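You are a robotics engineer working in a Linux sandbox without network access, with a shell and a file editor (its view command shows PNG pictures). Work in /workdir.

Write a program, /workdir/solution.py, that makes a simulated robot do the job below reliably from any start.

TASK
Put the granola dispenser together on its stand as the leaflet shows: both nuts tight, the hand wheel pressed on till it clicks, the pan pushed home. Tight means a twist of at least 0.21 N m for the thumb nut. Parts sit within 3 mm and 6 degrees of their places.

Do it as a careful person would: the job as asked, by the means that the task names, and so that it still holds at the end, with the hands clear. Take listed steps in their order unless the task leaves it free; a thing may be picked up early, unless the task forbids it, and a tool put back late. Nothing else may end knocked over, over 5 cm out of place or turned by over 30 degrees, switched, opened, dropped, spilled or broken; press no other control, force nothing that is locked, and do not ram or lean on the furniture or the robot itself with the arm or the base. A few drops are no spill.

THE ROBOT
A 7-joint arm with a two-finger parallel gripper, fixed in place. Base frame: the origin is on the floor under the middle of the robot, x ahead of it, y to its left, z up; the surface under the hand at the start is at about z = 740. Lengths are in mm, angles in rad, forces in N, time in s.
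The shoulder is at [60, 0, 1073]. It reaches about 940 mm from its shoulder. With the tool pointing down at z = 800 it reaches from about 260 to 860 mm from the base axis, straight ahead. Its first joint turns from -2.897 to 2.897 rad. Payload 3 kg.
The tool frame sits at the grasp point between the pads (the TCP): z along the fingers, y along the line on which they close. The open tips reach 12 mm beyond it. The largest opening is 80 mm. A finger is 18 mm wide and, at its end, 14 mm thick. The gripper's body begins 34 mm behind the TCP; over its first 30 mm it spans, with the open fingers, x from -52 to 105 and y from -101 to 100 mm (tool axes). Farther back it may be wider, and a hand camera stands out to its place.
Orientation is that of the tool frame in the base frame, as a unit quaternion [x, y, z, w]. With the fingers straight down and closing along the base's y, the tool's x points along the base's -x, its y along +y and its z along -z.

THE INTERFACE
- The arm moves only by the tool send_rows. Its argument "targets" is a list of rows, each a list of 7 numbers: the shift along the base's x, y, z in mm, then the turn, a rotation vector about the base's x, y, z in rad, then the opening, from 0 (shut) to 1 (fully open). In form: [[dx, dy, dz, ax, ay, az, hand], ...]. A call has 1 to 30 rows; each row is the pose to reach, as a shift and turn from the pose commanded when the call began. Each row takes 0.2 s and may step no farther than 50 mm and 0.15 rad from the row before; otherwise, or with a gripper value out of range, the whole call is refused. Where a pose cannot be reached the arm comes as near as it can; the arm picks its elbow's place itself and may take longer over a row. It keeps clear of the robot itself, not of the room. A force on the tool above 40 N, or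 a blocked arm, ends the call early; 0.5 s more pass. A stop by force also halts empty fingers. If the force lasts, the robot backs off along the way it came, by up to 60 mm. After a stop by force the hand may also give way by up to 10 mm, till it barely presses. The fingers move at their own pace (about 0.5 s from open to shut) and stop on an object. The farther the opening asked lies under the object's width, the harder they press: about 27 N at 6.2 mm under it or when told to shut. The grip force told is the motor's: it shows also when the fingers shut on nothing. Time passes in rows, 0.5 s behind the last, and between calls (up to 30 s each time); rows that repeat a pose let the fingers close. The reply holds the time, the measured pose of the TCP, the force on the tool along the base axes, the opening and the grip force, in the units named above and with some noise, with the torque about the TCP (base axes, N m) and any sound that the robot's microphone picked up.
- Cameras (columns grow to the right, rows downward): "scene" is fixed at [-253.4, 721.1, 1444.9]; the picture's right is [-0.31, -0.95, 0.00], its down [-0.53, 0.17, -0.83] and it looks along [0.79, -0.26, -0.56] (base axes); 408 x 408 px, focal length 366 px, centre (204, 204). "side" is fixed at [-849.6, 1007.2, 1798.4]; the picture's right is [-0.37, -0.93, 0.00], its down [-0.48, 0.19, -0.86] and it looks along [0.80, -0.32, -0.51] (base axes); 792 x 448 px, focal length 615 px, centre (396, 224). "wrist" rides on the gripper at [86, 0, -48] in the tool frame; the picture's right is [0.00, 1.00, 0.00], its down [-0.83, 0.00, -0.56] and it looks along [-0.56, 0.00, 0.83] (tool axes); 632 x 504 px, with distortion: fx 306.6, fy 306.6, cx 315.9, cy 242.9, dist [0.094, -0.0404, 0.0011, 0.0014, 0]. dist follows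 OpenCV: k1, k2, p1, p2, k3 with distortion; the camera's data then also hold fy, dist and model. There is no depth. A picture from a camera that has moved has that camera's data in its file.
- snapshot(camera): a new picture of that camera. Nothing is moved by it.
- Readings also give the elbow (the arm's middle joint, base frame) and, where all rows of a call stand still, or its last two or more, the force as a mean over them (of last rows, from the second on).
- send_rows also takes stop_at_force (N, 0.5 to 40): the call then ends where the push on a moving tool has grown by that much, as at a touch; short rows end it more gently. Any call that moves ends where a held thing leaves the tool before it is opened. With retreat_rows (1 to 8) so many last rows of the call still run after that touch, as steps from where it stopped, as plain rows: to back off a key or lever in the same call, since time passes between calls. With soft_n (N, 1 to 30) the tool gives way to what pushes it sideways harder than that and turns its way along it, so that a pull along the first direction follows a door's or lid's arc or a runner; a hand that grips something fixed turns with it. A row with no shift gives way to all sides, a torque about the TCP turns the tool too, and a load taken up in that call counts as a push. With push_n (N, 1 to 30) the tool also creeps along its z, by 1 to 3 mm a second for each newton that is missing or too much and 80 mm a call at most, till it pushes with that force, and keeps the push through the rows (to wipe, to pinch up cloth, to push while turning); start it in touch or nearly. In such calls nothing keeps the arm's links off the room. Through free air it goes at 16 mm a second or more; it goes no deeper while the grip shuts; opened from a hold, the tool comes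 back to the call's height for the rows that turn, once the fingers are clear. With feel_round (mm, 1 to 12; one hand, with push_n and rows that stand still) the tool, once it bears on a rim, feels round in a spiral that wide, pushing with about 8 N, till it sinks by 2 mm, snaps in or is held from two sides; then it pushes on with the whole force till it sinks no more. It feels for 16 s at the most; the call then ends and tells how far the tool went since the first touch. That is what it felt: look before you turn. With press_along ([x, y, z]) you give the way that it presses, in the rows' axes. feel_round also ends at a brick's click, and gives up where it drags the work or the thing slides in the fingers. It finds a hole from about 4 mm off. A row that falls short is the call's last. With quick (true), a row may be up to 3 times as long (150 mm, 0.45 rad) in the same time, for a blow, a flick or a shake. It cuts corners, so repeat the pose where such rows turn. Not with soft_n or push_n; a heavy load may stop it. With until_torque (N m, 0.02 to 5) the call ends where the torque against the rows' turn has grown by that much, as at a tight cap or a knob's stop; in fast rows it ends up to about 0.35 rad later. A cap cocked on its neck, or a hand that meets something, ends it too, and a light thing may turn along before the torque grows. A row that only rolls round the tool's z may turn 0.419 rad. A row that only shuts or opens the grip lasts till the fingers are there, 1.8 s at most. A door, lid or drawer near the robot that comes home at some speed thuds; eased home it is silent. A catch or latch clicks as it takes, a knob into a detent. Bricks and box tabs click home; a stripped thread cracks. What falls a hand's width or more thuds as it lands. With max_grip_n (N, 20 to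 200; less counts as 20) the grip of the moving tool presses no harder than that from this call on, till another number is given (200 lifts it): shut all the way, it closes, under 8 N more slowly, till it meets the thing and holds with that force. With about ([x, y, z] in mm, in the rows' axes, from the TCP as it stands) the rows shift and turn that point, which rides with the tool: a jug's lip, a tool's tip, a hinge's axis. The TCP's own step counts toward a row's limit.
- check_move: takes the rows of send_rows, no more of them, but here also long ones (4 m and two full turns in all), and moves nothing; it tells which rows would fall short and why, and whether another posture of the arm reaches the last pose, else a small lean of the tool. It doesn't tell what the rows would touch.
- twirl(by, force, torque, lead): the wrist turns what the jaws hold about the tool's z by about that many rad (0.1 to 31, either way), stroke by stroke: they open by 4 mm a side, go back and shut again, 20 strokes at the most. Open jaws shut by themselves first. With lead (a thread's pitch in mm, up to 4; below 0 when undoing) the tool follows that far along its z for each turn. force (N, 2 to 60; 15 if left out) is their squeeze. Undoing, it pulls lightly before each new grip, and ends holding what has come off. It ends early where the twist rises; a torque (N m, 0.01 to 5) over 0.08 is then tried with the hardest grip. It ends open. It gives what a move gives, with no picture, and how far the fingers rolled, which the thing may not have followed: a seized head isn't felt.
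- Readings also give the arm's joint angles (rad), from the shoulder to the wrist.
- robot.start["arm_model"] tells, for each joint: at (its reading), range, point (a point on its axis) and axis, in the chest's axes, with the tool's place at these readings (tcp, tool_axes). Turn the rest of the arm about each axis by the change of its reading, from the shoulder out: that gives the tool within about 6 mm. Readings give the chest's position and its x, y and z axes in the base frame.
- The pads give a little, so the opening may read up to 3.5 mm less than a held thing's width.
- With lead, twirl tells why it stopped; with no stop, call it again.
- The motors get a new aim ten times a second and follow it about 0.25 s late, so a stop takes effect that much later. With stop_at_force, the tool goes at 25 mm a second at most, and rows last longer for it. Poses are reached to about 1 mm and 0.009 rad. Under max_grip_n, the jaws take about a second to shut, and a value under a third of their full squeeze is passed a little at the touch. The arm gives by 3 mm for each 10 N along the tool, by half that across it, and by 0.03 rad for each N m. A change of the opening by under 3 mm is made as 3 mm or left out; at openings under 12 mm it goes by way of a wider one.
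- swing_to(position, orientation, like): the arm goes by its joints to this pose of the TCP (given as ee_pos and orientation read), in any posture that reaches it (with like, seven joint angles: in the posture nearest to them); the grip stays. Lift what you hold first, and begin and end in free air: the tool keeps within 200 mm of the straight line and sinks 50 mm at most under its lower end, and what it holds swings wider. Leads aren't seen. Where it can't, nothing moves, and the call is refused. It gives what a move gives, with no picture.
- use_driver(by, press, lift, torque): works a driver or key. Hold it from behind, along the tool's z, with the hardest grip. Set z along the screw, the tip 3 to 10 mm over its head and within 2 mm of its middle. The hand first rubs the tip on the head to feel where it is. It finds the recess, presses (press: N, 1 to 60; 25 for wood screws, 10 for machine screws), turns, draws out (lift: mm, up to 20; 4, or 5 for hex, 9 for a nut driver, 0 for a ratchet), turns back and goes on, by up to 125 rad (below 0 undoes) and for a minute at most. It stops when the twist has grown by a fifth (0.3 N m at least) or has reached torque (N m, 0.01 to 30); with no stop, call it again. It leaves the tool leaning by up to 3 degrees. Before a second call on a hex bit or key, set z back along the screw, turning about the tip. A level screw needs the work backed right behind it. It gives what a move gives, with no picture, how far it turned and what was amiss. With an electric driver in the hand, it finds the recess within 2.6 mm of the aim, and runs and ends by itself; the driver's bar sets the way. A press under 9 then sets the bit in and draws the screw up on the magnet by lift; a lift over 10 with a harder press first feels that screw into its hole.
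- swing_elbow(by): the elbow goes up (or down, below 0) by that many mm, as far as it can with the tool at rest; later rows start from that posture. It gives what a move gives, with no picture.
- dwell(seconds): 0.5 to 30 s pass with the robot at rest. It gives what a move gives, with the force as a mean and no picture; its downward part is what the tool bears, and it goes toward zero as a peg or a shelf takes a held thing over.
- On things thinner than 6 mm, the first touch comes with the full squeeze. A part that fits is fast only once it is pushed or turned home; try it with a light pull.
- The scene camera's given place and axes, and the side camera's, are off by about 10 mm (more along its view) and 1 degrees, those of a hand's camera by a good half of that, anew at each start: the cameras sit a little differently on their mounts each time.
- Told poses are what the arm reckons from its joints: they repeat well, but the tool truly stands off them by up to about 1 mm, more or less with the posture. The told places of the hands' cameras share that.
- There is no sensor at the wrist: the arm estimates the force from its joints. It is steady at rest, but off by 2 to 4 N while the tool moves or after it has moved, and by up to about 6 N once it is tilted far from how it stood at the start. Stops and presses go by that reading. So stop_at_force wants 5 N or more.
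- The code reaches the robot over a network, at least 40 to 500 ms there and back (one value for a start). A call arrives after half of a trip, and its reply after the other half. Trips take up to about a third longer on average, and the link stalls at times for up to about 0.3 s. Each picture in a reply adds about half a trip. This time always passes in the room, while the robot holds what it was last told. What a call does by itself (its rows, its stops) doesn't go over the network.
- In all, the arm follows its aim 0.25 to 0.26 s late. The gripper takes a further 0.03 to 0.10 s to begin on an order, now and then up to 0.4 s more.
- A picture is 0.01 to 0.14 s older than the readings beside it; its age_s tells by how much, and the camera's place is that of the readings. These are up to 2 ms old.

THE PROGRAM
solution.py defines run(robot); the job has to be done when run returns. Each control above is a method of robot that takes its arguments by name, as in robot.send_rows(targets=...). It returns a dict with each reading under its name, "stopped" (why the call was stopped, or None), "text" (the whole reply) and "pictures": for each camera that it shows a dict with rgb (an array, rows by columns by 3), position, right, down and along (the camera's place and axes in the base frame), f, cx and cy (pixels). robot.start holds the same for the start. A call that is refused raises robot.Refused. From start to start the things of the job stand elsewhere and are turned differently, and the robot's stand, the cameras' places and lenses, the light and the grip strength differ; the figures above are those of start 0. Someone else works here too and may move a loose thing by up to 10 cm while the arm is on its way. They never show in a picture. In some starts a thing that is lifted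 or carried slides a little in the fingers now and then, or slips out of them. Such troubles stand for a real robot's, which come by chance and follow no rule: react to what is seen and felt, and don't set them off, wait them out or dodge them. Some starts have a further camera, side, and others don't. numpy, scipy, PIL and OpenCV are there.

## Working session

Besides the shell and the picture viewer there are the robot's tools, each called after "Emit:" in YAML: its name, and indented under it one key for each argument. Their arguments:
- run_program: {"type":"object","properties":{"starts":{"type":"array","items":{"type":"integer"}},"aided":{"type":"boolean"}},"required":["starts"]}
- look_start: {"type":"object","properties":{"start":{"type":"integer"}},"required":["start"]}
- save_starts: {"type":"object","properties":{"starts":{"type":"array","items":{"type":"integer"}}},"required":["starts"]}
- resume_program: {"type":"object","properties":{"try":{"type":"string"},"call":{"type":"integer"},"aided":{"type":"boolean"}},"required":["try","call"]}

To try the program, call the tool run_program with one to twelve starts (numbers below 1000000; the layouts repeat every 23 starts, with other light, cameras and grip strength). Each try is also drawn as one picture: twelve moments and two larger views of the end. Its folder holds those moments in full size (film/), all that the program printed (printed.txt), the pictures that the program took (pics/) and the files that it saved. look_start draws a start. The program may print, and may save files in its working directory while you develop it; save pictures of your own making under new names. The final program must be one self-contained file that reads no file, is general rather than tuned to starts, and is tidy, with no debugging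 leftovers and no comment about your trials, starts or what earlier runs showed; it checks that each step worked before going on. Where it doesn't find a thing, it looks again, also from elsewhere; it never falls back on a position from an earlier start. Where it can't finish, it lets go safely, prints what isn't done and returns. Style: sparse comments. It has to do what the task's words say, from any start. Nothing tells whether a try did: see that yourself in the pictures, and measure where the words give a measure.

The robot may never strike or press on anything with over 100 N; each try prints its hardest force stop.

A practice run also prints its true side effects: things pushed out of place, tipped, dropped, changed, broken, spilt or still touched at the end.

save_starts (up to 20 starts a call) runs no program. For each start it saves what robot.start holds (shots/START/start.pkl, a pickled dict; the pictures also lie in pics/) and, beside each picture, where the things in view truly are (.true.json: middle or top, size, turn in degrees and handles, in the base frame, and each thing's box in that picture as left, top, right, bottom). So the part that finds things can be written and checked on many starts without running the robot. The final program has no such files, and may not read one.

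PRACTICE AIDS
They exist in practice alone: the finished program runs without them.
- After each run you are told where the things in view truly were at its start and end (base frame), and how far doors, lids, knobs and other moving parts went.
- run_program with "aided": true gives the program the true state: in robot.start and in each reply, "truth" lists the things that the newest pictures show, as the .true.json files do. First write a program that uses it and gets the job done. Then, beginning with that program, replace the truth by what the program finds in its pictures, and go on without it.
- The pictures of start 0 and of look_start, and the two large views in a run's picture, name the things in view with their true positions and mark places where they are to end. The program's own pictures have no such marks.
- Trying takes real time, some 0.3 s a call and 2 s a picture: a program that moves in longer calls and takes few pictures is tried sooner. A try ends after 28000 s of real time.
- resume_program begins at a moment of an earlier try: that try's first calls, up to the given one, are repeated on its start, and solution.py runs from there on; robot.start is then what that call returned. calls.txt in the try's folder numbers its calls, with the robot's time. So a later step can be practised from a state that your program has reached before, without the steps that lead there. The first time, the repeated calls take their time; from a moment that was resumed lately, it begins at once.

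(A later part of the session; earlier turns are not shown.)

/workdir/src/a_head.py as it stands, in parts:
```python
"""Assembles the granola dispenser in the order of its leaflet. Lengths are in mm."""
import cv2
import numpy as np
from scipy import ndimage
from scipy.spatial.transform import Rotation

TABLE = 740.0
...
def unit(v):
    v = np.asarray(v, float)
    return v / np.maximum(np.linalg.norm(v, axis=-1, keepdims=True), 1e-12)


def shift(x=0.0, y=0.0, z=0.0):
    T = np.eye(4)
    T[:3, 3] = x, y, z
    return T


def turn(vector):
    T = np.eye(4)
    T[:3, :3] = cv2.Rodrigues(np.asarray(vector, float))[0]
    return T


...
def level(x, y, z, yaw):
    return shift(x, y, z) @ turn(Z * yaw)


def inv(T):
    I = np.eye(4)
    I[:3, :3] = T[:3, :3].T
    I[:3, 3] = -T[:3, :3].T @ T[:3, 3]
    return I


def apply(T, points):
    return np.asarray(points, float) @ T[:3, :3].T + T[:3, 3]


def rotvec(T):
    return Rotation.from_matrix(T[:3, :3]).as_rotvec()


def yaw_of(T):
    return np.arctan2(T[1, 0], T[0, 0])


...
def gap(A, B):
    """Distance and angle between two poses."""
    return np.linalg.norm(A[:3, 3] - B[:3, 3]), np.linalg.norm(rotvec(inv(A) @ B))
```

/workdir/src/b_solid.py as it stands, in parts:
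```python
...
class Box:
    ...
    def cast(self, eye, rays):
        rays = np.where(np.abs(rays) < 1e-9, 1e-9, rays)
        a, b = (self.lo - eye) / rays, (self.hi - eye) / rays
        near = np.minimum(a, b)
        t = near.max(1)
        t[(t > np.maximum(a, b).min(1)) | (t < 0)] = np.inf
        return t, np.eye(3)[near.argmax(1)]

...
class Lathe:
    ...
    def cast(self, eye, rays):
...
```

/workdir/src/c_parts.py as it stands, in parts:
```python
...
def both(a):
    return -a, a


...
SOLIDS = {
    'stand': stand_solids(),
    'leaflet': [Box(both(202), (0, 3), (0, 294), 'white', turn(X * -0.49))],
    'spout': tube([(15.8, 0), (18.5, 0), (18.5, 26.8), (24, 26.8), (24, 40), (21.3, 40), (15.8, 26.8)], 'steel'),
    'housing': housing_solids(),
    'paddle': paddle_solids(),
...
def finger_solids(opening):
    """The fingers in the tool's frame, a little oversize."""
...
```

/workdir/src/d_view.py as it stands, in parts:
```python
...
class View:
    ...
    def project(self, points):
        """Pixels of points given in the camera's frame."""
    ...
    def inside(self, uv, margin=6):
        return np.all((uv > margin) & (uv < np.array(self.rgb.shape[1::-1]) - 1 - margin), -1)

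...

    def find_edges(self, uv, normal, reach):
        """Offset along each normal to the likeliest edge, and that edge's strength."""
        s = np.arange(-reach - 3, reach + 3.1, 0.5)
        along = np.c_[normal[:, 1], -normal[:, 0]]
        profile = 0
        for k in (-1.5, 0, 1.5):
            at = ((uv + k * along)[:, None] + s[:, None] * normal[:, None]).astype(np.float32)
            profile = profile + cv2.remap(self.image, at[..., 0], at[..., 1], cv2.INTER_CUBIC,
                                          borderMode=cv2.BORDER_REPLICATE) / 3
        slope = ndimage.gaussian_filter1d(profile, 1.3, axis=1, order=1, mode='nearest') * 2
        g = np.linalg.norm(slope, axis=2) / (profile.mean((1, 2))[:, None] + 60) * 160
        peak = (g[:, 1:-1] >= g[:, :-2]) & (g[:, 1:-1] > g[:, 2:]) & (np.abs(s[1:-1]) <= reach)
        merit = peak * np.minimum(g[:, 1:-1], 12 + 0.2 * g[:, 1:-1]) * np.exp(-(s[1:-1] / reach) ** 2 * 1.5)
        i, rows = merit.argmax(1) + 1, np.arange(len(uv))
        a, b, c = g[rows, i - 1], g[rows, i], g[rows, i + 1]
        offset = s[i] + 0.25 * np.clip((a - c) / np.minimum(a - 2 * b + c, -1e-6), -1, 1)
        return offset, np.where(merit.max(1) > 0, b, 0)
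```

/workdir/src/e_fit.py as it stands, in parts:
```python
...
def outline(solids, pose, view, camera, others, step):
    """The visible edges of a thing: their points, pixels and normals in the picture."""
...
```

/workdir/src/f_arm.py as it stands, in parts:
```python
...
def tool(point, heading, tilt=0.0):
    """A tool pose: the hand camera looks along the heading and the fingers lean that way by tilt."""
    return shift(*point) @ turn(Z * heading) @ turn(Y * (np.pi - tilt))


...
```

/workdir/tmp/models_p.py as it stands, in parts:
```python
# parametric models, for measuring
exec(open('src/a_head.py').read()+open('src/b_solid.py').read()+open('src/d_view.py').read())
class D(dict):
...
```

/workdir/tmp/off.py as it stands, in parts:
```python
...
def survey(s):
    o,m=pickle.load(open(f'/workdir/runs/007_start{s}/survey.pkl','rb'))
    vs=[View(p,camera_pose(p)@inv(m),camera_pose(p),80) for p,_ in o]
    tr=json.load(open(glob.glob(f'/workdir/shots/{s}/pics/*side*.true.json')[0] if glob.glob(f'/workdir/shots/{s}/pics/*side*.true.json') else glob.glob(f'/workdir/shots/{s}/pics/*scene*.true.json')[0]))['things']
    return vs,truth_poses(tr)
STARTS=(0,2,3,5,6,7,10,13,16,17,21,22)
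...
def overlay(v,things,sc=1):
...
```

```bash
cd /workdir && cat > src/e_seek.py <<'E'


# ---------------------------------------------------------------- finding things

# Log red/green, log blue/green and log brightness against the table's: means, then spreads.
COLOURS = {
    'table': (0, 0, 0, 0.035, 0.05, 0.35), 'red': (0.95, 0.03, -1, 0.4, 0.2, 0.9),
    'yellow': (0.19, -0.7, -0.1, 0.12, 0.25, 0.6), 'wood': (0.18, -0.06, -0.2, 0.07, 0.11, 0.5),
    'green': (-0.4, -0.29, -0.45, 0.14, 0.16, 0.8), 'white': (0.06, 0.13, 0.1, 0.06, 0.07, 0.4),
    'black': (0.07, 0.12, -1.2, 0.1, 0.12, 0.35), 'orange': (0.42, -0.42, -0.3, 0.15, 0.2, 0.7),
    'steel': (0.03, 0.17, -0.4, 0.07, 0.09, 0.9), 'grey': (0.01, 0.19, -0.6, 0.06, 0.08, 0.35),
    'clear': (-0.03, 0.05, -0.15, 0.06, 0.07, 0.4),
}

# The patch by which a thing is spotted (colour, height, radius), and how often it repeats in a full turn.
MARKS = {
    'stand': ('grey', 40, 70, 1), 'leaflet': ('white', 0, 60, 1), 'lid': ('black', 11, 45, 24),
    'housing': ('white', 35, 28, 2), 'cover': ('white', 25, 28, 2), 'paddle': ('red', 25, 20, 1),
    'tag': ('yellow', 24, 14, 2), 'block': ('wood', 10, 22, 2), 'collar': ('green', 20, 26, 24),
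    'drainer': ('wood', 18, 36, 4), 'hopper': ('clear', 70, 45, 24), 'pan': ('steel', 5, 40, 1),
    'spout': ('steel', 35, 22, 24), 'wheel': ('black', 20, 16, 24), 'nut': ('steel', 13, 12, 24),
}


def tints(rgb):
    log = np.log(np.asarray(rgb, np.float32) + 4)
    return np.stack([log[..., 0] - log[..., 1], log[..., 2] - log[..., 1], log[..., 1]], -1)


def likeness(tint, colour):
    mean, spread = np.split(np.array(COLOURS[colour]), 2)
    return np.exp(-0.5 * np.sum(((tint - mean) / spread) ** 2, -1))


def pixels(view, points):
    uv = view.project(apply(inv(view.camera), points))
    u, v = np.clip(np.round(uv).astype(int), 0, np.array(view.rgb.shape[1::-1]) - 1).T
    return u.T, v.T, view.inside(uv, 2)


def unhidden(view, points, others):
    eye = view.camera[:3, 3]
    depth = cast([(finger_solids(view.opening), view.tool), *others], eye, unit(points - eye))[0]
    return depth > np.linalg.norm(points - eye, axis=1)


def colour_share(solids, pose, views, others, table):
    """How far the pictures show a thing's colours, rather than the table's, where it should be."""
    corners = np.vstack([apply(s.frame, [s.lo, s.hi]) for s in solids if not s.drawn])
    aims = apply(pose, np.random.default_rng(0).uniform(corners.min(0), corners.max(0), (500, 3)))
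    marks = [0.0] * 10
    for view in views:
        eye = view.camera[:3, 3]
        rays = unit(aims - eye)
        depth, _, colour = cast([(solids, pose)], eye, rays)
        points, colour = eye + (rays * depth[:, None])[depth < np.inf], colour[depth < np.inf]
        u, v, seen = pixels(view, points)
        seen &= unhidden(view, points, others)
        tint = tints(view.image[v, u]) - table
        for name in set(colour[seen]):
            own = tint[seen & (colour == name)]
            like = likeness(own, name)
            marks += list(like / (like + 0.05 + (name != 'clear') * likeness(own, 'table')))
    return np.mean(marks)


def spots(kind, views, others, table, centre, radius, count):
    """The places on the table with most of a thing's colour, each with the view that shows it best."""
    colour, height, size, _ = MARKS[kind]
    step = max(4, size / 5)
    span = np.arange(-radius, radius + step, step)
    grid = np.stack(np.meshgrid(span + centre[0], span + centre[1], [TABLE + height]), -1)[:, :, 0]
    points, votes, weights = grid.reshape(-1, 3), [], []
    for view in views:
        u, v, seen = pixels(view, points)
        seen[seen] = unhidden(view, points[seen], others)
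        tint = tints(view.image[v, u]) - table
        like = likeness(tint, colour)
        vote = like / (like + 0.15 + likeness(tint, 'table')) * seen
        inner, outer, share = (ndimage.gaussian_filter(a.reshape(grid.shape[:2]), k * size / step, mode='constant')
                               for a, k in ((vote, 0.55), (vote, 1.6), (seen * 1.0, 0.7)))
        votes.append(inner - 0.8 * outer)
        weights.append(share ** 3 / np.linalg.norm(grid - view.camera[:3, 3], axis=2))
    score = np.max(votes, 0)
    peaks = np.argwhere((score == ndimage.maximum_filter(score, int(2 * size / step) | 1)) & (score > 0.03))
    peaks = sorted(map(tuple, peaks), key=lambda p: -score[p])[:count]
    return [(grid[p][:2], views[np.argmax([w[p] for w in weights])]) for p in peaks]


def rough_poses(solids, view, others, spot, span, yaws):
    """Upright poses round a spot, by how well their edges meet the picture's."""
    line = np.linspace(-span, span, 2 * int(min(span / 2.5, 9)) + 1)
    offsets = np.stack(np.meshgrid(line, line, [0]), -1).reshape(-1, 3)
    found = []
    for yaw in yaws:
        pose = level(*spot, TABLE, yaw)
        points, _, normal = outline(solids, pose, view, view.camera, others, max(4, span / 4))
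        u, v, seen = pixels(view, apply(pose, points) + offsets[:, None])
        way = np.round(np.arctan2(normal[:, 1], normal[:, 0]) / np.pi * 8).astype(int) % 8
        score = (view.edge_maps[way, v, u] * seen).sum(1) / (seen.sum(1) + 8)
        found.append((score.max(), shift(*offsets[score.argmax()]) @ pose))
    return [pose for _, pose in sorted(found, key=lambda f: -f[0])]


def seek(kind, views, others, table, centre, radius, yaws=None, count=4):
    """The best upright pose of a thing within radius of centre, and a mark from 0 to 1 for it."""
    solids, (_, _, size, repeats) = SOLIDS[kind], MARKS[kind]
    if yaws is None:
        yaws = np.arange(0, 2 * np.pi / repeats - 0.1, 0.2 if repeats < 24 else 1)
    best, best_mark = None, 0.0
    for spot, view in spots(kind, views, others, table, centre, radius, count):
        for guess in rough_poses(solids, view, others, spot, 0.6 * size + 6, yaws)[:3]:
            pose, share = fit(solids, guess, views, ON_TABLE, others, step=max(3, size / 10))
            mark = share * min(1, colour_share(solids, pose, views, others, table) / 0.55)
            if mark > best_mark:
                best, best_mark = pose, mark
        if best_mark > 0.72:
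            break
    return best, best_mark
E
python - <<'E'
s=open('src/d_view.py').read()
s=s.replace('''    def find_edges(''','''    @cached_property
    def edge_maps(self):
        """How near each pixel lies to an edge, for eight directions of the edge's normal."""
        log = cv2.GaussianBlur(np.log(self.image + 50), (0, 0), 0.9)
        gx, gy = (cv2.Sobel(log, cv2.CV_32F, k, 1 - k) for k in (1, 0))
        maps = []
        for a in np.arange(8) * np.pi / 8:
            across = np.linalg.norm(gx * np.cos(a) + gy * np.sin(a), axis=2)
            along = np.linalg.norm(gy * np.cos(a) - gx * np.sin(a), axis=2)
            edge = np.clip((across - 1.5 * along - 0.06) / 0.3, 0, 1).astype(np.float32)
            maps.append(cv2.GaussianBlur(cv2.dilate(edge, np.ones((3, 3))), (0, 0), 1.3))
        return np.array(maps)

    def find_edges(''')
open('src/d_view.py','w').write(s)
s=open('src/a_head.py').read()
s=s.replace('import cv2\n','from functools import cached_property\n\nimport cv2\n')
open('src/a_head.py','w').write(s)
E
cat > tmp/c3.py <<'E'
exec(open('tmp/off.py').read())
cal=pickle.load(open('tmp/cal.pkl','rb'))
res={}
for s in STARTS:
    vs,tr=survey(s)
    table=np.median(tints(vs[0].image[:300:4,::4]).reshape(-1,3),0)
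    t=time.time()
    h=vs[0].tool[:3,3]-[60,0,0];az=np.arctan2(h[1],h[0])
    c=np.array([60+700*np.cos(az),700*np.sin(az)])
    P,m=seek('stand',vs[:1],[],table,c,300,yaws=az-np.pi/2+np.arange(-.8,.81,.08))
    P2,q=fit(SOLIDS['stand'],P,vs,ON_TABLE*[3,3,1,1,1,1],reaches=(14,10,6,4,3,2),play=np.array([6,6,6,.012,.012,.012]))
    d=[gap(v.camera,c) for v,c in zip(vs,cal[s])]
    print(s,round(m,2),round(q,2),P2[:3,3].round(1),np.degrees([yaw_of(P2),yaw_of(P2)-az+np.pi/2]).round(1),np.round(d[0],4),round(time.time()-t,1))
    world={'stand':P2};out=[]
    for n in 'paddle tag block collar drainer lid housing cover pan spout wheel nut nut2'.split():
        k=n.rstrip('2')
        oth=[(SOLIDS[a.rstrip('2')],T) for a,T in world.items()]
        Q,m=seek(k,vs,oth,table,P2[:2,3],520)
        if Q is None: out.append(f'{n} NONE');continue
        world[n]=Q
        e=min(np.linalg.norm((Q-tr[a])[:2,3]) for a in tr if a.rstrip('2')==k)
        out.append(f'{n} {m:.2f} {e:.0f}'+('!!' if e>8 else ''))
    print('   ',' | '.join(out),round(time.time()-t,1))
    res[s]=world,[v.camera for v in vs]
pickle.dump(res,open('tmp/worlds.pkl','wb'))
E
python tmp/c3.py
```

```text
0 0.8 0.9 [638.7 404.1 740.4] [-44.6  15.3] [3.294 0.007] 0.7
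    paddle 0.75 5 | tag 0.94 7 | block 0.87 5 | collar 0.77 4 | drainer 0.87 5 | lid 0.91 6 | housing 0.58 649!! | cover 0.41 271!! | pan 0.50 997!! | spout 0.36 734!! | wheel 0.83 4 | nut 0.74 4 | nut2 0.63 5 7.6
2 0.68 0.83 [639.  401.8 740.4] [-44.9   1.9] [1.0134 0.0022] 1.5
    paddle 0.72 2 | tag 0.67 4 | block 0.70 5 | collar 0.73 2 | drainer 0.85 3 | lid 0.85 3 | housing 0.40 465!! | cover 0.45 505!! | pan 0.55 251!! | spout 0.37 713!! | wheel 0.84 3 | nut 0.65 3 | nut2 0.58 3 8.6
3 0.69 0.94 [640.6 399.8 740.4] [-44.9  -1.9] [7.827e-01 4.000e-04] 1.2
    paddle 0.83 0 | tag 0.73 4 | block 0.91 1 | collar 0.84 0 | drainer 0.93 1 | lid 0.87 1 | housing 0.54 432!! | cover 0.44 279!! | pan 0.76 1 | spout 0.42 769!! | wheel 0.86 1 | nut 0.62 268!! | nut2 0.54 301!! 7.8
5 0.64 0.92 [638.8 402.2 740.2] [-44.7   0.3] [2.3211 0.0043] 1.5
    paddle 0.75 3 | tag 0.80 5 | block 0.88 4 | collar 0.85 2 | drainer 0.95 3 | lid 0.85 3 | housing 0.39 362!! | cover 0.47 428!! | pan 0.53 635!! | spout 0.52 718!! | wheel 0.87 2 | nut 0.67 2 | nut2 0.53 242!! 8.5
6 0.75 0.8 [735.9  29.9 739.9] [-90.    5.5] [0.3345 0.0018] 0.6
    paddle 0.68 0 | tag 0.57 5 | block 0.86 1 | collar 0.62 0 | drainer 0.89 1 | lid 0.78 1 | housing 0.37 206!! | cover 0.43 5 | pan 0.45 909!! | spout 0.31 383!! | wheel 0.82 1 | nut 0.51 2 | nut2 0.45 747!! 9.2
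7 0.73 0.87 [642.2 401.2 740.5] [-45.   21.4] [2.2485e+00 1.4000e-03] 0.6
    paddle 0.77 2 | tag 0.68 2 | block 0.87 2 | collar 0.77 2 | drainer 0.91 3 | lid 0.89 2 | housing 0.45 360!! | cover 0.39 209!! | pan 0.49 627!! | spout 0.48 521!! | wheel 0.85 3 | nut 0.60 824!! | nut2 0.50 823!! 8.0
10 0.87 0.87 [644.  394.3 739.8] [-45.5   1.1] [4.0451 0.0085] 0.9
    paddle 0.76 7 | tag 0.63 12!! | block 0.87 8!! | collar 0.78 6 | drainer 0.59 18!! | lid 0.81 8!! | housing 0.47 460!! | cover 0.50 988!! | pan 0.60 660!! | spout 0.38 724!! | wheel 0.84 6 | nut 0.54 306!! | nut2 0.66 7 8.4
13 0.84 0.92 [641.1 399.3 740.5] [-45.    0.4] [1.301e+00 1.200e-03] 0.6
    paddle 0.76 0 | tag 0.66 4 | block 0.91 2 | collar 0.83 1 | drainer 0.83 2 | lid 0.87 1 | housing 0.44 497!! | cover 0.47 424!! | pan 0.56 344!! | spout 0.47 364!! | wheel 0.82 1 | nut 0.53 372!! | nut2 0.43 540!! 7.4
16 0.85 0.9 [572.4 469.3 740.4] [-45.2   1.1] [2.6569 0.0052] 0.6
    paddle 0.77 4 | tag 0.61 4 | block 0.86 5 | collar 0.76 3 | drainer 0.83 4 | lid 0.84 4 | housing 0.44 216!! | cover 0.45 546!! | pan 0.57 668!! | spout 0.52 674!! | wheel 0.84 4 | nut 0.66 3 | nut2 0.52 656!! 7.8
17 0.89 0.9 [642.4 399.  740.3] [-45.1   9.3] [1.7941 0.0036] 0.6
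    paddle 0.78 2 | tag 0.75 5 | block 0.70 10!! | collar 0.82 2 | drainer 0.80 3 | lid 0.90 4 | housing 0.55 350!! | cover 0.42 83!! | pan 0.62 679!! | spout 0.42 480!! | wheel 0.87 3 | nut 0.67 632!! | nut2 0.60 633!! 7.5
21 0.82 0.9 [640.8 400.3 739.5] [-44.9   4. ] [0.8434 0.0022] 0.6
    paddle 0.74 0 | tag 0.81 4 | block 0.85 1 | collar 0.80 0 | drainer 0.85 2 | lid 0.89 1 | housing 0.44 554!! | cover 0.38 340!! | pan 0.52 980!! | spout 0.49 529!! | wheel 0.86 2 | nut 0.63 1 | nut2 0.41 529!! 7.0
22 0.6 0.92 [641.6 398.6 739.7] [-45.2  -0.6] [2.2347 0.0042] 1.3
    paddle 0.77 2 | tag 0.88 4 | block 0.83 2 | collar 0.85 1 | drainer 0.83 2 | lid 0.89 2 | housing 0.43 549!! | cover 0.43 304!! | pan 0.47 290!! | spout 0.44 531!! | wheel 0.85 2 | nut 0.56 567!! | nut2 0.44 686!! 7.6
```

```bash
cd /workdir && cat >> src/e_seek.py <<'E'


def seek_leaflet(views, stand, table):
    """The leaflet's board is an obstacle behind the work: white inside its border, and not outside."""
    board = SOLIDS['leaflet'][0]
    half, along, up = board.hi[0], np.linspace(-1, 1, 17), np.linspace(15, 120, 4)
    inner, outer = (apply(board.frame, [(half * a, 0, -k) for a in along]
                          + [(side * (half + k), 0, h) for side in (-1, 1) for h in up]) for k in (-7, 7))
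    offsets = np.mgrid[-500:500:10, 60:400:7, 0:1].reshape(3, -1).T
    whites = [cv2.blur(likeness(tints(view.image) - table, 'white'), (3, 3)) for view in views]
    found = []
    for yaw in np.arange(-0.4, 0.41, 0.04):
        contrast, seen = 0, 1e-6
        for view, white in zip(views, whites):
            (u, v, a), (s, t, b) = (pixels(view, apply(stand, apply(turn(Z * yaw), p) + offsets[:, None]))
                                    for p in (inner, outer))
            contrast, seen = contrast + (white[v, u] - white[t, s]) * (a & b), seen + (a & b)
        score = np.mean(contrast / seen, 1)
        found.append((score.max(), stand @ level(*offsets[score.argmax()], yaw)))
    return fit(SOLIDS['leaflet'], max(found, key=lambda f: f[0])[1], views, ON_TABLE, step=8, reaches=(8, 5, 3))
E
cat > tmp/c4.py <<'E'
exec(open('tmp/off.py').read())
cal=pickle.load(open('tmp/cal.pkl','rb'));W=pickle.load(open('tmp/worlds.pkl','rb'))
ims=[]
for s in STARTS:
    vs,tr=survey(s)
    for v,c in zip(vs,cal[s]): v.camera=c
    table=np.median(tints(vs[0].image[:300:4,::4]).reshape(-1,3),0)
    t=time.time()
    S=W[s][0]['stand']
    L,q=seek_leaflet(vs,S,table)
    r=inv(S)@L
    best=[]
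    for w in range(190,216,2):
        B=[Box(both(w),(0,3),(0,294),'white',turn(X*-0.49))]
        L2,q2=fit(B,L,vs,ON_TABLE*[1,1,1,30,1,1],step=8,reaches=(8,5,3,2))
        best.append((round(q2,2),w,round(rotvec(inv(L)@L2)[0],3)))
    print(s,round(q,2),r[:3,3].round(0),round(yaw_of(r),2),round(time.time()-t,1),max(best))
    ims.append(overlay(vs[2],[(SOLIDS['leaflet'],L)])[:250])
cv2.imwrite('tmp/a.png',np.vstack([np.hstack(ims[i:i+3]) for i in range(0,12,3)]))
E
python tmp/c4.py
```

```text
0 0.85 [-302.  196.    0.] -0.06 1.3 (np.float64(0.95), 206, np.float64(-0.014))
2 0.8 [-296.  198.    0.] 0.03 1.3 (np.float64(0.84), 210, np.float64(0.006))
3 0.86 [-305.  189.    0.] -0.04 1.5 (np.float64(0.95), 212, np.float64(-0.053))
5 0.66 [-183.  182.    0.] 0.0 1.5 (np.float64(0.75), 204, np.float64(0.04))
6 0.59 [-412.  190.    0.] -0.04 1.4 (np.float64(0.71), 212, np.float64(-0.037))
7 0.85 [-225.  191.    0.] -0.05 1.3 (np.float64(0.91), 210, np.float64(-0.001))
10 0.76 [-293.  190.    0.] 0.01 1.3 (np.float64(0.8), 210, np.float64(0.019))
13 0.73 [-259.  192.    0.] -0.04 1.4 (np.float64(0.86), 212, np.float64(-0.051))
16 0.71 [-235.  181.    0.] -0.01 1.4 (np.float64(0.8), 210, np.float64(-0.008))
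17 0.85 [-307.  192.    0.] -0.01 1.5 (np.float64(0.93), 210, np.float64(-0.029))
21 0.74 [-249.  205.    0.] -0.01 1.3 (np.float64(0.83), 210, np.float64(0.032))
22 0.78 [-263.  198.    0.] 0.02 1.4 (np.float64(0.91), 212, np.float64(-0.059))
```

View /workdir/tmp/a.png

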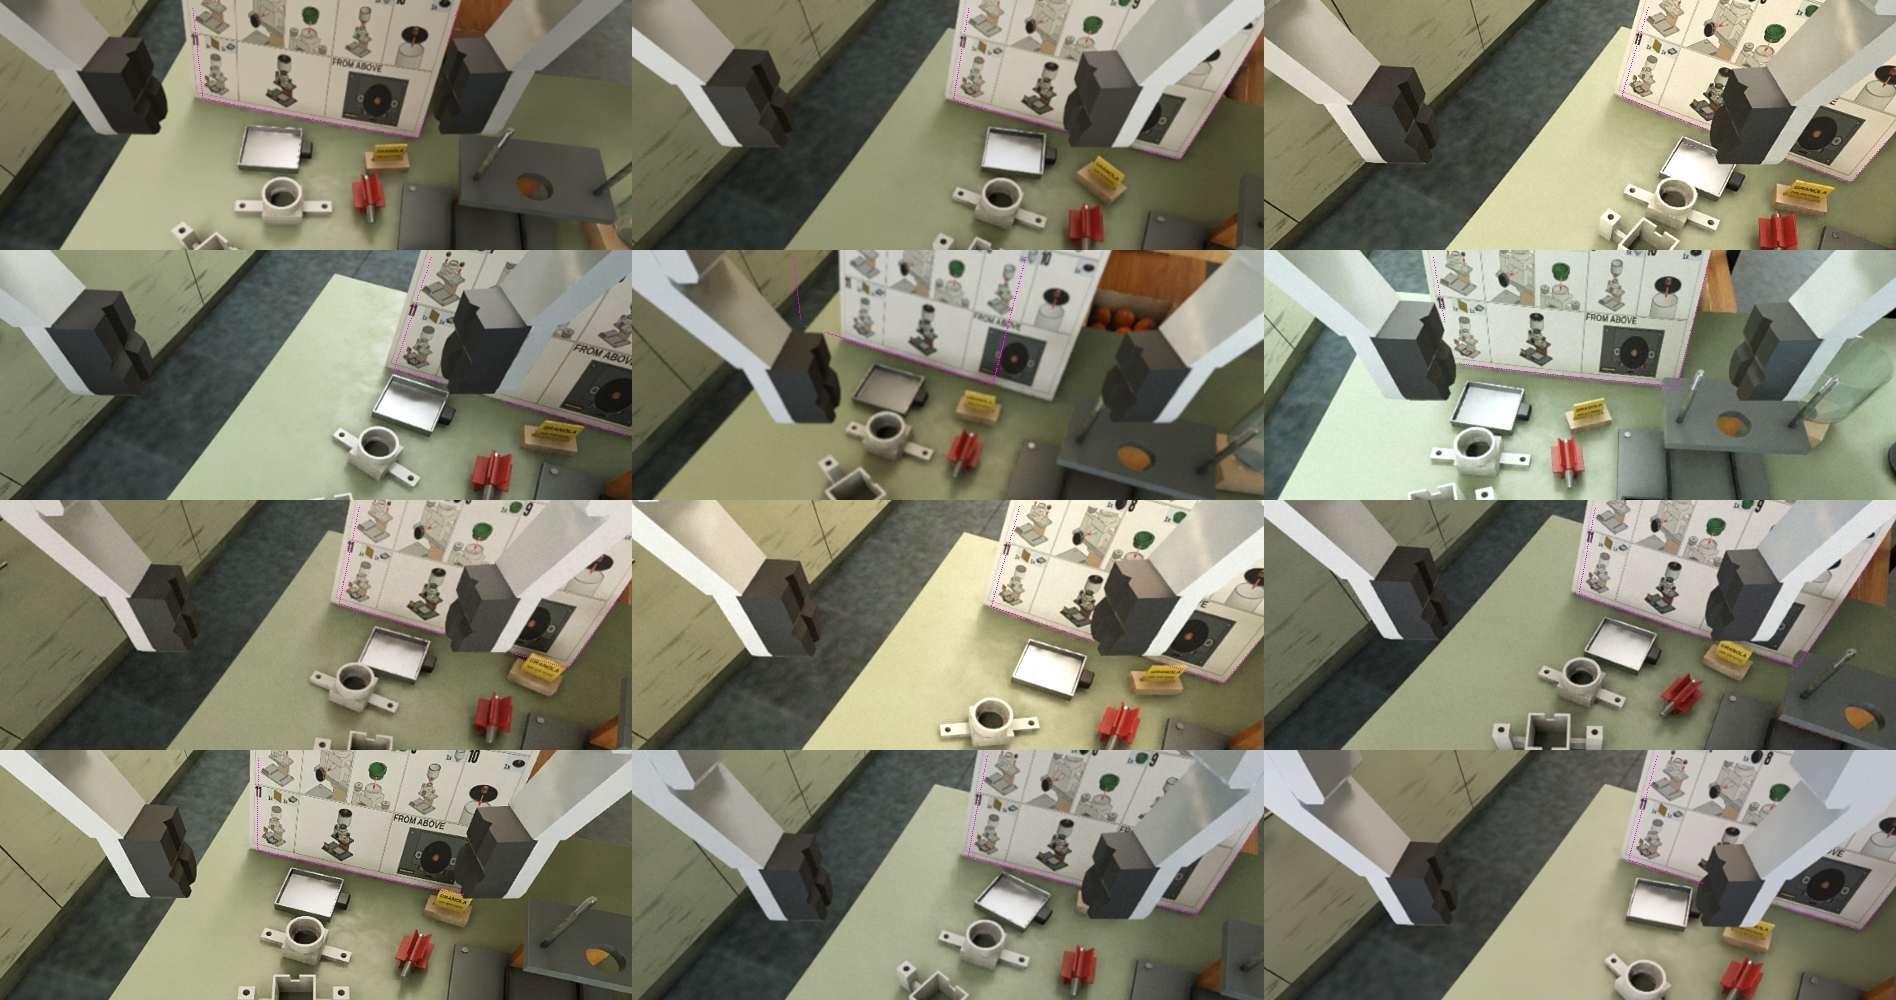

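```bash
cd /workdir && python - <<'E'
s=open('src/c_parts.py').read()
s=s.replace("[Box(both(202), (0, 3), (0, 294), 'white', turn(X * -0.49))]","[Box(both(210), (0, 3), (0, 297), 'white', turn(X * -0.5))]")
open('src/c_parts.py','w').write(s)
s=open('src/e_seek.py').read()
s=s.replace('''def spots(''','''class Tabletop:
    """The table's tint in the hand camera, and its outline."""

    def __init__(self, views):
        self.tint = np.median(np.vstack([tints(view.image[:250:4, ::4]).reshape(-1, 3) for view in views]), 0)
        grid = np.mgrid[-600:1400:8, -1200:1200:8, 0:1][..., 0].transpose(1, 2, 0) + Z * TABLE
        bare = np.zeros(grid.shape[:2], bool)
        for view in views:
            u, v, seen = pixels(view, grid)
            bare |= seen & (likeness(tints(cv2.blur(view.image, (5, 5))[v, u]) - self.tint, 'table') > 0.3)
        labels, _ = ndimage.label(ndimage.binary_opening(bare, iterations=3))
        largest = labels == np.bincount(labels[labels > 0]).argmax()
        self.sides = ConvexHull(grid[largest][:, :2]).equations

    def margin(self, points):
        return -np.max(points[..., :2] @ self.sides[:, :2].T + self.sides[:, 2], -1)


def spots(''')
s=s.replace("tints(view.image[v, u]) - table\n","tints(view.image[v, u]) - table.tint\n").replace("tints(view.image) - table,","tints(view.image) - table.tint,")
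s=s.replace('''    points, votes, weights = grid.reshape(-1, 3), [], []
    for view in views:
        u, v, seen = pixels(view, points)
''','''    points, votes, weights = grid.reshape(-1, 3), [], []
    on_table = table.margin(points) > 10
    for view in views:
        u, v, seen = pixels(view, points)
        seen &= on_table
''')
s=s.replace("'leaflet': ('white', 0, 60, 1), ","")
open('src/e_seek.py','w').write(s)
s=open('src/a_head.py').read()
s=s.replace('from scipy.spatial.transform','from scipy.spatial import ConvexHull\nfrom scipy.spatial.transform')
open('src/a_head.py','w').write(s)
s=open('tmp/c3.py').read()
s=s.replace("table=np.median(tints(vs[0].image[:300:4,::4]).reshape(-1,3),0)","table=Tabletop(vs)")
s=s.replace("    world={'stand':P2};out=[]","    for v,c in zip(vs,cal[s]): v.camera=c\n    P2,_=fit(SOLIDS['stand'],P2,vs,ON_TABLE);L,q=seek_leaflet(vs,P2,table);world={'stand':P2,'leaflet':L};out=[f'L {q:.2f}']")
open('tmp/c3.py','w').write(s)
E
python tmp/c3.py | grep '|'
```

```text
    L 0.93 | paddle 0.76 1 | tag 0.90 4 | block 0.89 0 | collar 0.79 1 | drainer 0.87 0 | lid 0.87 0 | housing 0.36 319!! | cover 0.42 212!! | pan 0.81 1 | spout 0.36 324!! | wheel 0.82 1 | nut 0.72 0 | nut2 0.64 0 7.2
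    L 0.87 | paddle 0.72 1 | tag 0.69 4 | block 0.87 1 | collar 0.70 1 | drainer 0.86 2 | lid 0.84 2 | housing 0.41 358!! | cover 0.53 207!! | pan 0.76 1 | spout 0.40 711!! | wheel 0.85 2 | nut 0.67 565!! | nut2 0.64 588!! 9.3
    L 0.91 | paddle 0.82 0 | tag 0.74 4 | block 0.90 1 | collar 0.84 1 | drainer 0.95 1 | lid 0.86 1 | housing 0.46 318!! | cover 0.47 213!! | pan 0.75 0 | spout 0.45 314!! | wheel 0.87 1 | nut 0.55 268!! | nut2 0.68 522!! 7.8
    L 0.80 | paddle 0.75 1 | tag 0.79 4 | block 0.87 1 | collar 0.85 1 | drainer 0.85 0 | lid 0.83 1 | housing 0.50 354!! | cover 0.46 185!! | pan 0.79 1 | spout 0.31 161!! | wheel 0.87 0 | nut 0.67 1 | nut2 0.53 473!! 8.5
    L 0.60 | paddle 0.69 1 | tag 0.57 4 | block 0.87 1 | collar 0.62 0 | drainer 0.91 1 | lid 0.78 1 | housing 0.36 206!! | cover 0.45 5 | pan 0.58 262!! | spout 0.33 376!! | wheel 0.82 1 | nut 0.82 655!! | nut2 0.62 0 10.1
    L 0.91 | paddle 0.76 1 | tag 0.47 303!! | block 0.63 331!! | collar 0.79 1 | drainer 0.89 1 | lid 0.88 1 | housing 0.39 276!! | cover 0.37 360!! | pan 0.21 138!! | spout 0.46 520!! | wheel 0.84 1 | nut 0.73 1 | nut2 0.68 464!! 9.0
    L 0.81 | paddle 0.76 1 | tag 0.58 3 | block 0.84 0 | collar 0.79 1 | drainer 0.78 1 | lid 0.81 0 | housing 0.50 385!! | cover 0.47 212!! | pan 0.74 1 | spout 0.50 390!! | wheel 0.82 1 | nut 0.63 1 | nut2 0.71 685!! 8.3
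    L 0.83 | paddle 0.75 1 | tag 0.68 3 | block 0.91 1 | collar 0.83 0 | drainer 0.83 0 | lid 0.88 1 | housing 0.48 401!! | cover 0.52 366!! | pan 0.82 0 | spout 0.47 421!! | wheel 0.82 0 | nut 0.50 620!! | nut2 0.63 601!! 7.9
    L 0.78 | paddle 0.78 1 | tag 0.73 15!! | block 0.86 1 | collar 0.79 0 | drainer 0.84 1 | lid 0.86 1 | housing 0.45 350!! | cover 0.44 542!! | pan 0.79 0 | spout 0.43 633!! | wheel 0.86 1 | nut 0.45 449!! | nut2 0.39 450!! 7.8
    L 0.94 | paddle 0.77 1 | tag 0.73 2 | block 0.69 12!! | collar 0.84 1 | drainer 0.80 0 | lid 0.89 0 | housing 0.46 287!! | cover 0.52 210!! | pan 0.80 0 | spout 0.50 378!! | wheel 0.87 0 | nut 0.60 648!! | nut2 0.61 650!! 8.4
    L 0.83 | paddle 0.74 1 | tag 0.84 4 | block 0.84 0 | collar 0.82 1 | drainer 0.87 1 | lid 0.90 1 | housing 0.49 326!! | cover 0.49 341!! | pan 0.75 1 | spout 0.55 374!! | wheel 0.85 2 | nut 0.57 840!! | nut2 0.56 599!! 8.1
    L 0.88 | paddle 0.78 1 | tag 0.85 4 | block 0.85 2 | collar 0.85 2 | drainer 0.84 2 | lid 0.89 2 | housing 0.39 446!! | cover 0.45 261!! | pan 0.82 1 | spout 0.35 306!! | wheel 0.85 1 | nut 0.72 588!! | nut2 0.70 608!! 9.1
```

```bash
cd /workdir && cat > tmp/c5.py <<'E'
exec(open('tmp/off.py').read())
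W=pickle.load(open('tmp/worlds.pkl','rb'))
for s in (0,3,21):
    vs,tr=survey(s)
    w,c=W[s]
    for v,cc in zip(vs,c): v.camera=cc
    table=Tabletop(vs)
    for k in ('housing','cover','spout','nut'):
        oth=[(SOLIDS[a],w[a]) for a in ('stand','leaflet')]
        sp=spots(k,vs,oth,table,w['stand'][:2,3],520,6)
        P,q=fit(SOLIDS[k],tr[k],vs,ON_TABLE,oth)
        print(s,k,tr[k][:2,3],round(table.margin(tr[k][:3,3])),[p.round() for p,_ in sp],round(q,2),round(colour_share(SOLIDS[k],P,vs,oth,table),2))
E
python tmp/c5.py
```

```text
0 housing [292. 566.] 236 [array([674., 608.]), array([562., 736.]), array([467., 686.]), array([478., 832.]), array([573., 456.]), array([1111.,   76.])] 0.78 0.6
0 cover [421. 612.] 294 [array([467., 697.]), array([674., 613.]), array([579., 468.]), array([568., 736.]), array([467., 843.]), array([428., 888.])] 0.82 0.75
0 spout [435. 398.] 271 [array([1114.,   78.]), array([674., 606.]), array([1044.,    7.]), array([573., 729.]), array([832., 179.]), array([520., 777.])] 0.78 0.6
0 nut [703.  83.] 245 [array([764.,  72.]), array([704.,  80.]), array([636., 112.]), array([684., 612.]), array([916., 136.]), array([580., 728.])] 0.73 0.74
3 housing [336. 573.] 257 [array([669., 608.]), array([473., 821.]), array([574., 720.]), array([574., 452.]), array([1140.,   99.]), array([473., 681.])] 0.9 0.65
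3 cover [407. 640.] 260 [array([484., 816.]), array([580., 463.]), array([675., 614.]), array([473., 692.]), array([574., 726.]), array([417., 888.])] 0.87 0.68
3 spout [428. 416.] 283 [array([1137.,   96.]), array([670., 611.]), array([591., 492.]), array([1119.,  413.]), array([ 939., -102.]), array([494., 804.])] 0.84 0.54
3 nut [659. 137.] 247 [array([492., 816.]), array([564., 380.]), array([680., 608.]), array([596., 700.]), array([740., 164.]), array([656., 636.])] 0.81 0.64
21 housing [291. 585.] 216 [array([608., 708.]), array([725., 585.]), array([585., 456.]), array([518., 798.]), array([1095.,  445.]), array([1140.,   98.])] 0.83 0.73
21 cover [397. 656.] 241 [array([608., 714.]), array([725., 590.]), array([585., 467.]), array([513., 803.]), array([468., 848.]), array([501., 708.])] 0.79 0.75
21 spout [473. 346.] 268 [array([600., 715.]), array([723., 592.]), array([1106.,  438.]), array([1067.,   20.]), array([1133.,  407.]), array([1071.,  464.])] 0.76 0.6
21 nut [724.  32.] 223 [array([597., 727.]), array([441., 743.]), array([477., 675.]), array([721., 599.]), array([809.,  95.]), array([669., 655.])] 0.69 0.71
```

```bash
cd /workdir && cat > tmp/c6.py <<'E'
exec(open('tmp/off.py').read())
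W=pickle.load(open('tmp/worlds.pkl','rb'));ims=[]
for s in (0,3):
    vs,tr=survey(s)
    w,c=W[s]
    v=vs[1];v.camera=c[1]
    uv=np.stack(np.meshgrid(np.arange(0,632,1.),np.arange(0,504,1.)),-1).reshape(-1,2)
    K=np.array([[v.focal[0],0,v.centre[0]-.5],[0,v.focal[1],v.centre[1]-.5],[0,0,1]])
    xy=cv2.undistortPoints(uv[:,None],K,v.dist)[:,0]
    rays=unit(np.c_[xy,np.ones(len(xy))])@v.camera[:3,:3].T
    d=cast([(finger_solids(80),v.tool)],v.camera[:3,3],rays)[0].reshape(504,632)<1e5
    im=v.rgb[...,::-1].copy();im[d&~(cv2.erode(d.astype(np.uint8),np.ones((3,3)))>0)]=(255,0,255)
    ims.append(cv2.resize(im[::-1,::-1][:220],None,fx=2,fy=2))
cv2.imwrite('tmp/a.png',np.vstack(ims))
E
python tmp/c6.py
```

```text
(no output)
```

View /workdir/tmp/a.png

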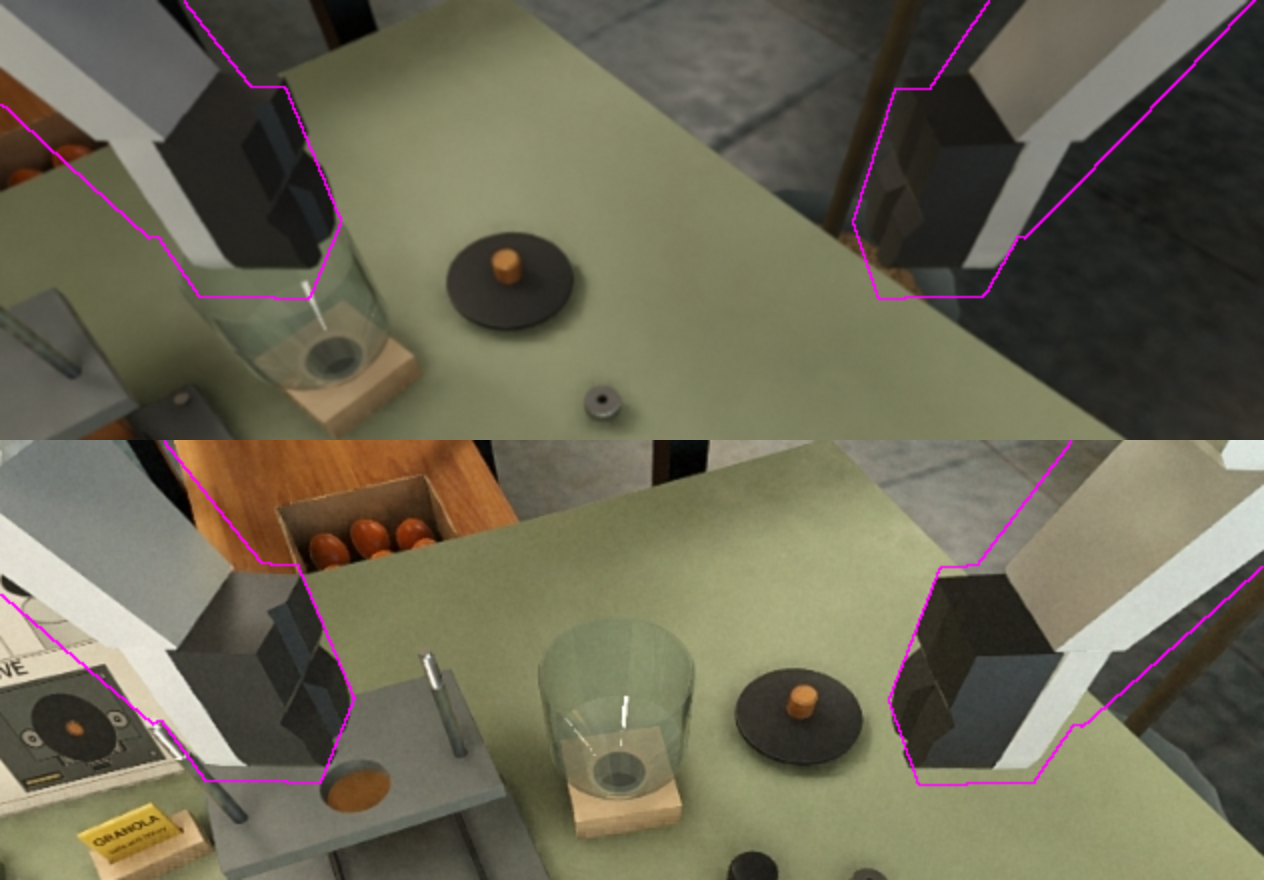

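```bash
cd /workdir && python - <<'E'
s=open('src/e_seek.py').read()
s=s.replace('''    on_table = table.margin(points) > 10
    for view in views:
        u, v, seen = pixels(view, points)
        seen &= on_table
        seen[seen] = unhidden(view, points[seen], others)
''','''    for view in views:
        u, v, seen = pixels(view, points)
        eye = view.camera[:3, 3]
        ground = eye + (points - eye) * (eye[2] - TABLE) / (eye[2] - TABLE - height)
        seen[seen] = table.margin(ground[seen]) > 12
        seen[seen] = unhidden(view, ground[seen], others)
''')
s=s.replace("def rough_poses(solids, view, others, spot, span, yaws):","def rough_poses(solids, view, others, spot, span, yaws):")
s=s.replace("pose = level(*spot, TABLE, yaw)","pose = level(*spot, yaw)")
s=s.replace("return [(grid[p][:2], views","return [(np.r_[grid[p][:2], TABLE + PERCH.get(kind, 0)], views")
s=s.replace('''def tints(''','''# The tag and the hopper wait in wooden blocks, this far above the table.
PERCH = {'tag': 4.0, 'hopper': 3.0}


def tints(''').replace("}\n\n\n# The tag","}\n\n# The tag")
s=s.replace("'block': ('wood', 10, 22, 2), ","").replace(" 'hopper': ('clear', 70, 45, 24),","")
open('src/e_seek.py','w').write(s)
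s=open('tmp/c3.py').read()
s=s.replace("paddle tag block collar","paddle tag collar")
open('tmp/c3.py','w').write(s)
E
python tmp/c3.py | grep '|'
```

```text
    L 0.93 | paddle 0.76 1 | tag 0.95 0 | collar 0.79 1 | drainer 0.87 0 | lid 0.87 0 | housing 0.48 23!! | cover 0.82 1 | pan 0.81 1 | spout 0.76 1 | wheel 0.82 1 | nut 0.72 0 | nut2 0.64 0 7.3
    L 0.87 | paddle 0.72 1 | tag 0.60 4 | collar 0.70 1 | drainer 0.86 2 | lid 0.84 2 | housing 0.39 103!! | cover 0.42 122!! | pan 0.78 1 | spout 0.76 1 | wheel 0.85 2 | nut 0.66 2 | nut2 0.78 1 10.8
    L 0.91 | paddle 0.83 0 | tag 0.83 0 | collar 0.84 1 | drainer 0.95 1 | lid 0.86 1 | housing 0.48 82!! | cover 0.44 118!! | pan 0.81 0 | spout 0.84 1 | wheel 0.87 1 | nut 0.81 1 | nut2 0.43 493!! 8.3
    L 0.80 | paddle 0.75 1 | tag 0.84 1 | collar 0.85 1 | drainer 0.85 0 | lid 0.83 1 | housing 0.37 235!! | cover 0.59 2 | pan 0.57 15!! | spout 0.79 1 | wheel 0.87 0 | nut 0.86 0 | nut2 0.67 1 8.8
    L 0.60 | paddle 0.69 1 | tag 0.67 1 | collar 0.62 0 | drainer 0.91 1 | lid 0.78 1 | housing 0.49 21!! | cover 0.43 5 | pan 0.62 9!! | spout 0.42 361!! | wheel 0.82 1 | nut 0.62 0 | nut2 0.69 682!! 9.5
    L 0.91 | paddle 0.76 1 | tag 0.25 374!! | collar 0.79 1 | drainer 0.94 1 | lid 0.88 1 | housing 0.36 37!! | cover 0.18 90!! | pan 0.15 289!! | spout 0.75 1 | wheel 0.84 1 | nut 0.73 1 | nut2 0.69 1 8.3
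    L 0.81 | paddle 0.76 1 | tag 0.63 0 | collar 0.79 1 | drainer 0.79 1 | lid 0.81 0 | housing 0.44 166!! | cover 0.86 0 | pan 0.61 3 | spout 0.43 208!! | wheel 0.83 1 | nut 0.63 1 | nut2 0.60 649!! 8.4
    L 0.83 | paddle 0.75 1 | tag 0.72 0 | collar 0.83 0 | drainer 0.83 0 | lid 0.88 1 | housing 0.42 156!! | cover 0.31 273!! | pan 0.82 0 | spout 0.82 0 | wheel 0.82 0 | nut 0.50 624!! | nut2 0.47 616!! 7.3
    L 0.78 | paddle 0.78 1 | tag 0.67 4 | collar 0.79 0 | drainer 0.84 1 | lid 0.86 1 | housing 0.46 23!! | cover 0.84 1 | pan 0.80 0 | spout 0.76 0 | wheel 0.86 1 | nut 0.70 1 | nut2 0.63 0 7.2
    L 0.94 | paddle 0.77 1 | tag 0.77 2 | collar 0.84 1 | drainer 0.80 0 | lid 0.89 0 | housing 0.43 84!! | cover 0.46 114!! | pan 0.80 1 | spout 0.80 1 | wheel 0.87 0 | nut 0.57 643!! | nut2 0.68 1 7.7
    L 0.83 | paddle 0.74 1 | tag 0.75 1 | collar 0.82 1 | drainer 0.87 1 | lid 0.90 1 | housing 0.54 3 | cover 0.79 1 | pan 0.75 1 | spout 0.77 1 | wheel 0.85 2 | nut 0.71 2 | nut2 0.64 0 6.6
    L 0.87 | paddle 0.77 1 | tag 0.90 1 | collar 0.84 2 | drainer 0.84 2 | lid 0.89 2 | housing 0.42 193!! | cover 0.38 196!! | pan 0.82 1 | spout 0.77 1 | wheel 0.85 1 | nut 0.79 2 | nut2 0.65 2 8.4
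```

```bash
cd /workdir && python - <<'E'
s=open('src/e_seek.py').read()
a=s.index('def colour_share(');b=s.index('class Tabletop')
s=s[:a]+'''def colour_marks(solids, pose, view, others, table, offsets=np.zeros((1, 3))):
    """For points on a thing, shifted by each offset: how far the picture has their colour and not the table's."""
    corners = np.vstack([apply(s.frame, [s.lo, s.hi]) for s in solids if not s.drawn])
    aims = apply(pose, np.random.default_rng(0).uniform(corners.min(0), corners.max(0), (200, 3)))
    eye = view.camera[:3, 3]
    rays = unit(aims - eye)
    depth, _, colour = cast([(solids, pose)], eye, rays)
    points, colour = eye + rays[depth < np.inf] * depth[depth < np.inf, None], colour[depth < np.inf]
    seen = pixels(view, points)[2] & unhidden(view, points, others)
    u, v, _ = pixels(view, points[seen] + offsets[:, None])
    tint, marks = tints(view.image[v, u]) - table.tint, [np.zeros((len(offsets), 3))]
    for name in set(colour[seen]):
        own = tint[:, colour[seen] == name]
        like = likeness(own, name)
        marks.append(like / (like + 0.05 + (name != 'clear') * likeness(own, 'table')))
    return np.hstack(marks)


def judge(solids, guess, views, others, table, spread=ON_TABLE, **options):
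    """Fits a thing, and marks the fit from 0 to 1 by edges and colours."""
    pose, share = fit(solids, guess, views, spread, others, **options)
    colours = np.hstack([colour_marks(solids, pose, view, others, table) for view in views]).mean()
    return pose, share * min(1, colours / 0.55)


'''+s[b:]
s=s.replace("def rough_poses(solids, view, others, spot, span, yaws):","def rough_poses(solids, view, others, table, spot, span, yaws):")
s=s.replace("by how well their edges meet the picture's","by how well their edges and colours meet the picture's")
s=s.replace("        found.append((score.max(), shift(","        score += colour_marks(solids, pose, view, others, table, offsets).mean(1)\n        found.append((score.max(), shift(")
s=s.replace('''        for guess in rough_poses(solids, view, others, spot, 0.6 * size + 6, yaws)[:3]:
            pose, share = fit(solids, guess, views, ON_TABLE, others, step=max(3, size / 10))
            mark = share * min(1, colour_share(solids, pose, views, others, table) / 0.55)
''','''        for guess in rough_poses(solids, view, others, table, spot, 0.7 * size + 6, yaws)[:3]:
            pose, mark = judge(solids, guess, views, others, table, step=max(3, size / 14))
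''')
s=s.replace("0.2 if repeats < 24 else 1","min(0.2, 5.5 / size) if repeats < 24 else 1")
s=s.replace("'housing': ('white', 35, 28, 2), 'cover': ('white', 25, 28, 2)","'housing': ('white', 28, 42, 2), 'cover': ('white', 22, 38, 2)")
s=s.replace("max(4, span / 4))","max(4, span / 5))")
open('src/e_seek.py','w').write(s)
s=open('tmp/c3.py').read()
s=s.replace("        world[n]=Q\n","        if m>0.45: world[n]=Q\n        if n=='tag': world['block']=shift(z=-4)@Q\n        if n=='drainer': world['hopper']=shift(z=3)@Q\n")
open('tmp/c3.py','w').write(s)
E
python tmp/c3.py | grep '|'
```

```text
    L 0.93 | paddle 0.76 1 | tag 0.95 0 | collar 0.79 1 | drainer 0.87 0 | lid 0.89 0 | housing 0.52 17!! | cover 0.82 1 | pan 0.81 1 | spout 0.75 1 | wheel 0.82 1 | nut 0.70 0 | nut2 0.64 0 9.7
    L 0.87 | paddle 0.73 1 | tag 0.60 4 | collar 0.70 1 | drainer 0.86 2 | lid 0.85 2 | housing 0.90 1 | cover 0.82 1 | pan 0.77 1 | spout 0.76 1 | wheel 0.85 2 | nut 0.79 1 | nut2 0.66 2 11.9
    L 0.91 | paddle 0.83 0 | tag 0.82 0 | collar 0.84 1 | drainer 0.91 1 | lid 0.88 1 | housing 0.90 1 | cover 0.37 78!! | pan 0.78 0 | spout 0.82 1 | wheel 0.87 1 | nut 0.80 1 | nut2 0.84 2 10.2
    L 0.80 | paddle 0.74 1 | tag 0.87 1 | collar 0.85 1 | drainer 0.94 1 | lid 0.87 1 | housing 0.42 136!! | cover 0.80 1 | pan 0.77 1 | spout 0.79 1 | wheel 0.87 0 | nut 0.84 0 | nut2 0.69 1 10.3
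    L 0.60 | paddle 0.69 1 | tag 0.68 0 | collar 0.62 0 | drainer 0.87 1 | lid 0.79 1 | housing 0.72 0 | cover 0.72 0 | pan 0.62 262!! | spout 0.65 1 | wheel 0.82 1 | nut 0.59 0 | nut2 0.51 1 13.1
    L 0.91 | paddle 0.76 1 | tag 0.46 303!! | collar 0.79 1 | drainer 0.77 1 | lid 0.88 1 | housing 0.26 149!! | cover 0.20 83!! | pan 0.20 149!! | spout 0.39 389!! | wheel 0.84 1 | nut 0.75 1 | nut2 0.69 1 13.2
    L 0.80 | paddle 0.77 1 | tag 0.65 1 | collar 0.79 1 | drainer 0.76 1 | lid 0.83 0 | housing 0.91 0 | cover 0.83 0 | pan 0.78 1 | spout 0.80 1 | wheel 0.82 1 | nut 0.69 1 | nut2 0.61 1 10.7
    L 0.83 | paddle 0.75 1 | tag 0.72 0 | collar 0.83 0 | drainer 0.80 0 | lid 0.89 1 | housing 0.88 0 | cover 0.82 0 | pan 0.81 0 | spout 0.83 0 | wheel 0.82 0 | nut 0.79 1 | nut2 0.69 1 9.7
    L 0.78 | paddle 0.77 1 | tag 0.68 3 | collar 0.79 0 | drainer 0.80 1 | lid 0.87 0 | housing 0.92 1 | cover 0.84 1 | pan 0.80 0 | spout 0.76 0 | wheel 0.86 1 | nut 0.79 1 | nut2 0.70 1 9.3
    L 0.94 | paddle 0.77 1 | tag 0.76 2 | collar 0.84 1 | drainer 0.77 0 | lid 0.91 0 | housing 0.55 5 | cover 0.52 6 | pan 0.81 0 | spout 0.75 1 | wheel 0.87 0 | nut 0.81 0 | nut2 0.68 1 10.8
    L 0.83 | paddle 0.73 1 | tag 0.71 1 | collar 0.81 1 | drainer 0.84 1 | lid 0.90 1 | housing 0.42 128!! | cover 0.79 1 | pan 0.75 1 | spout 0.76 1 | wheel 0.85 2 | nut 0.71 2 | nut2 0.66 2 9.5
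    L 0.88 | paddle 0.77 1 | tag 0.90 1 | collar 0.85 2 | drainer 0.79 2 | lid 0.90 2 | housing 0.87 2 | cover 0.85 1 | pan 0.82 1 | spout 0.77 1 | wheel 0.85 1 | nut 0.79 2 | nut2 0.65 2 8.8
```

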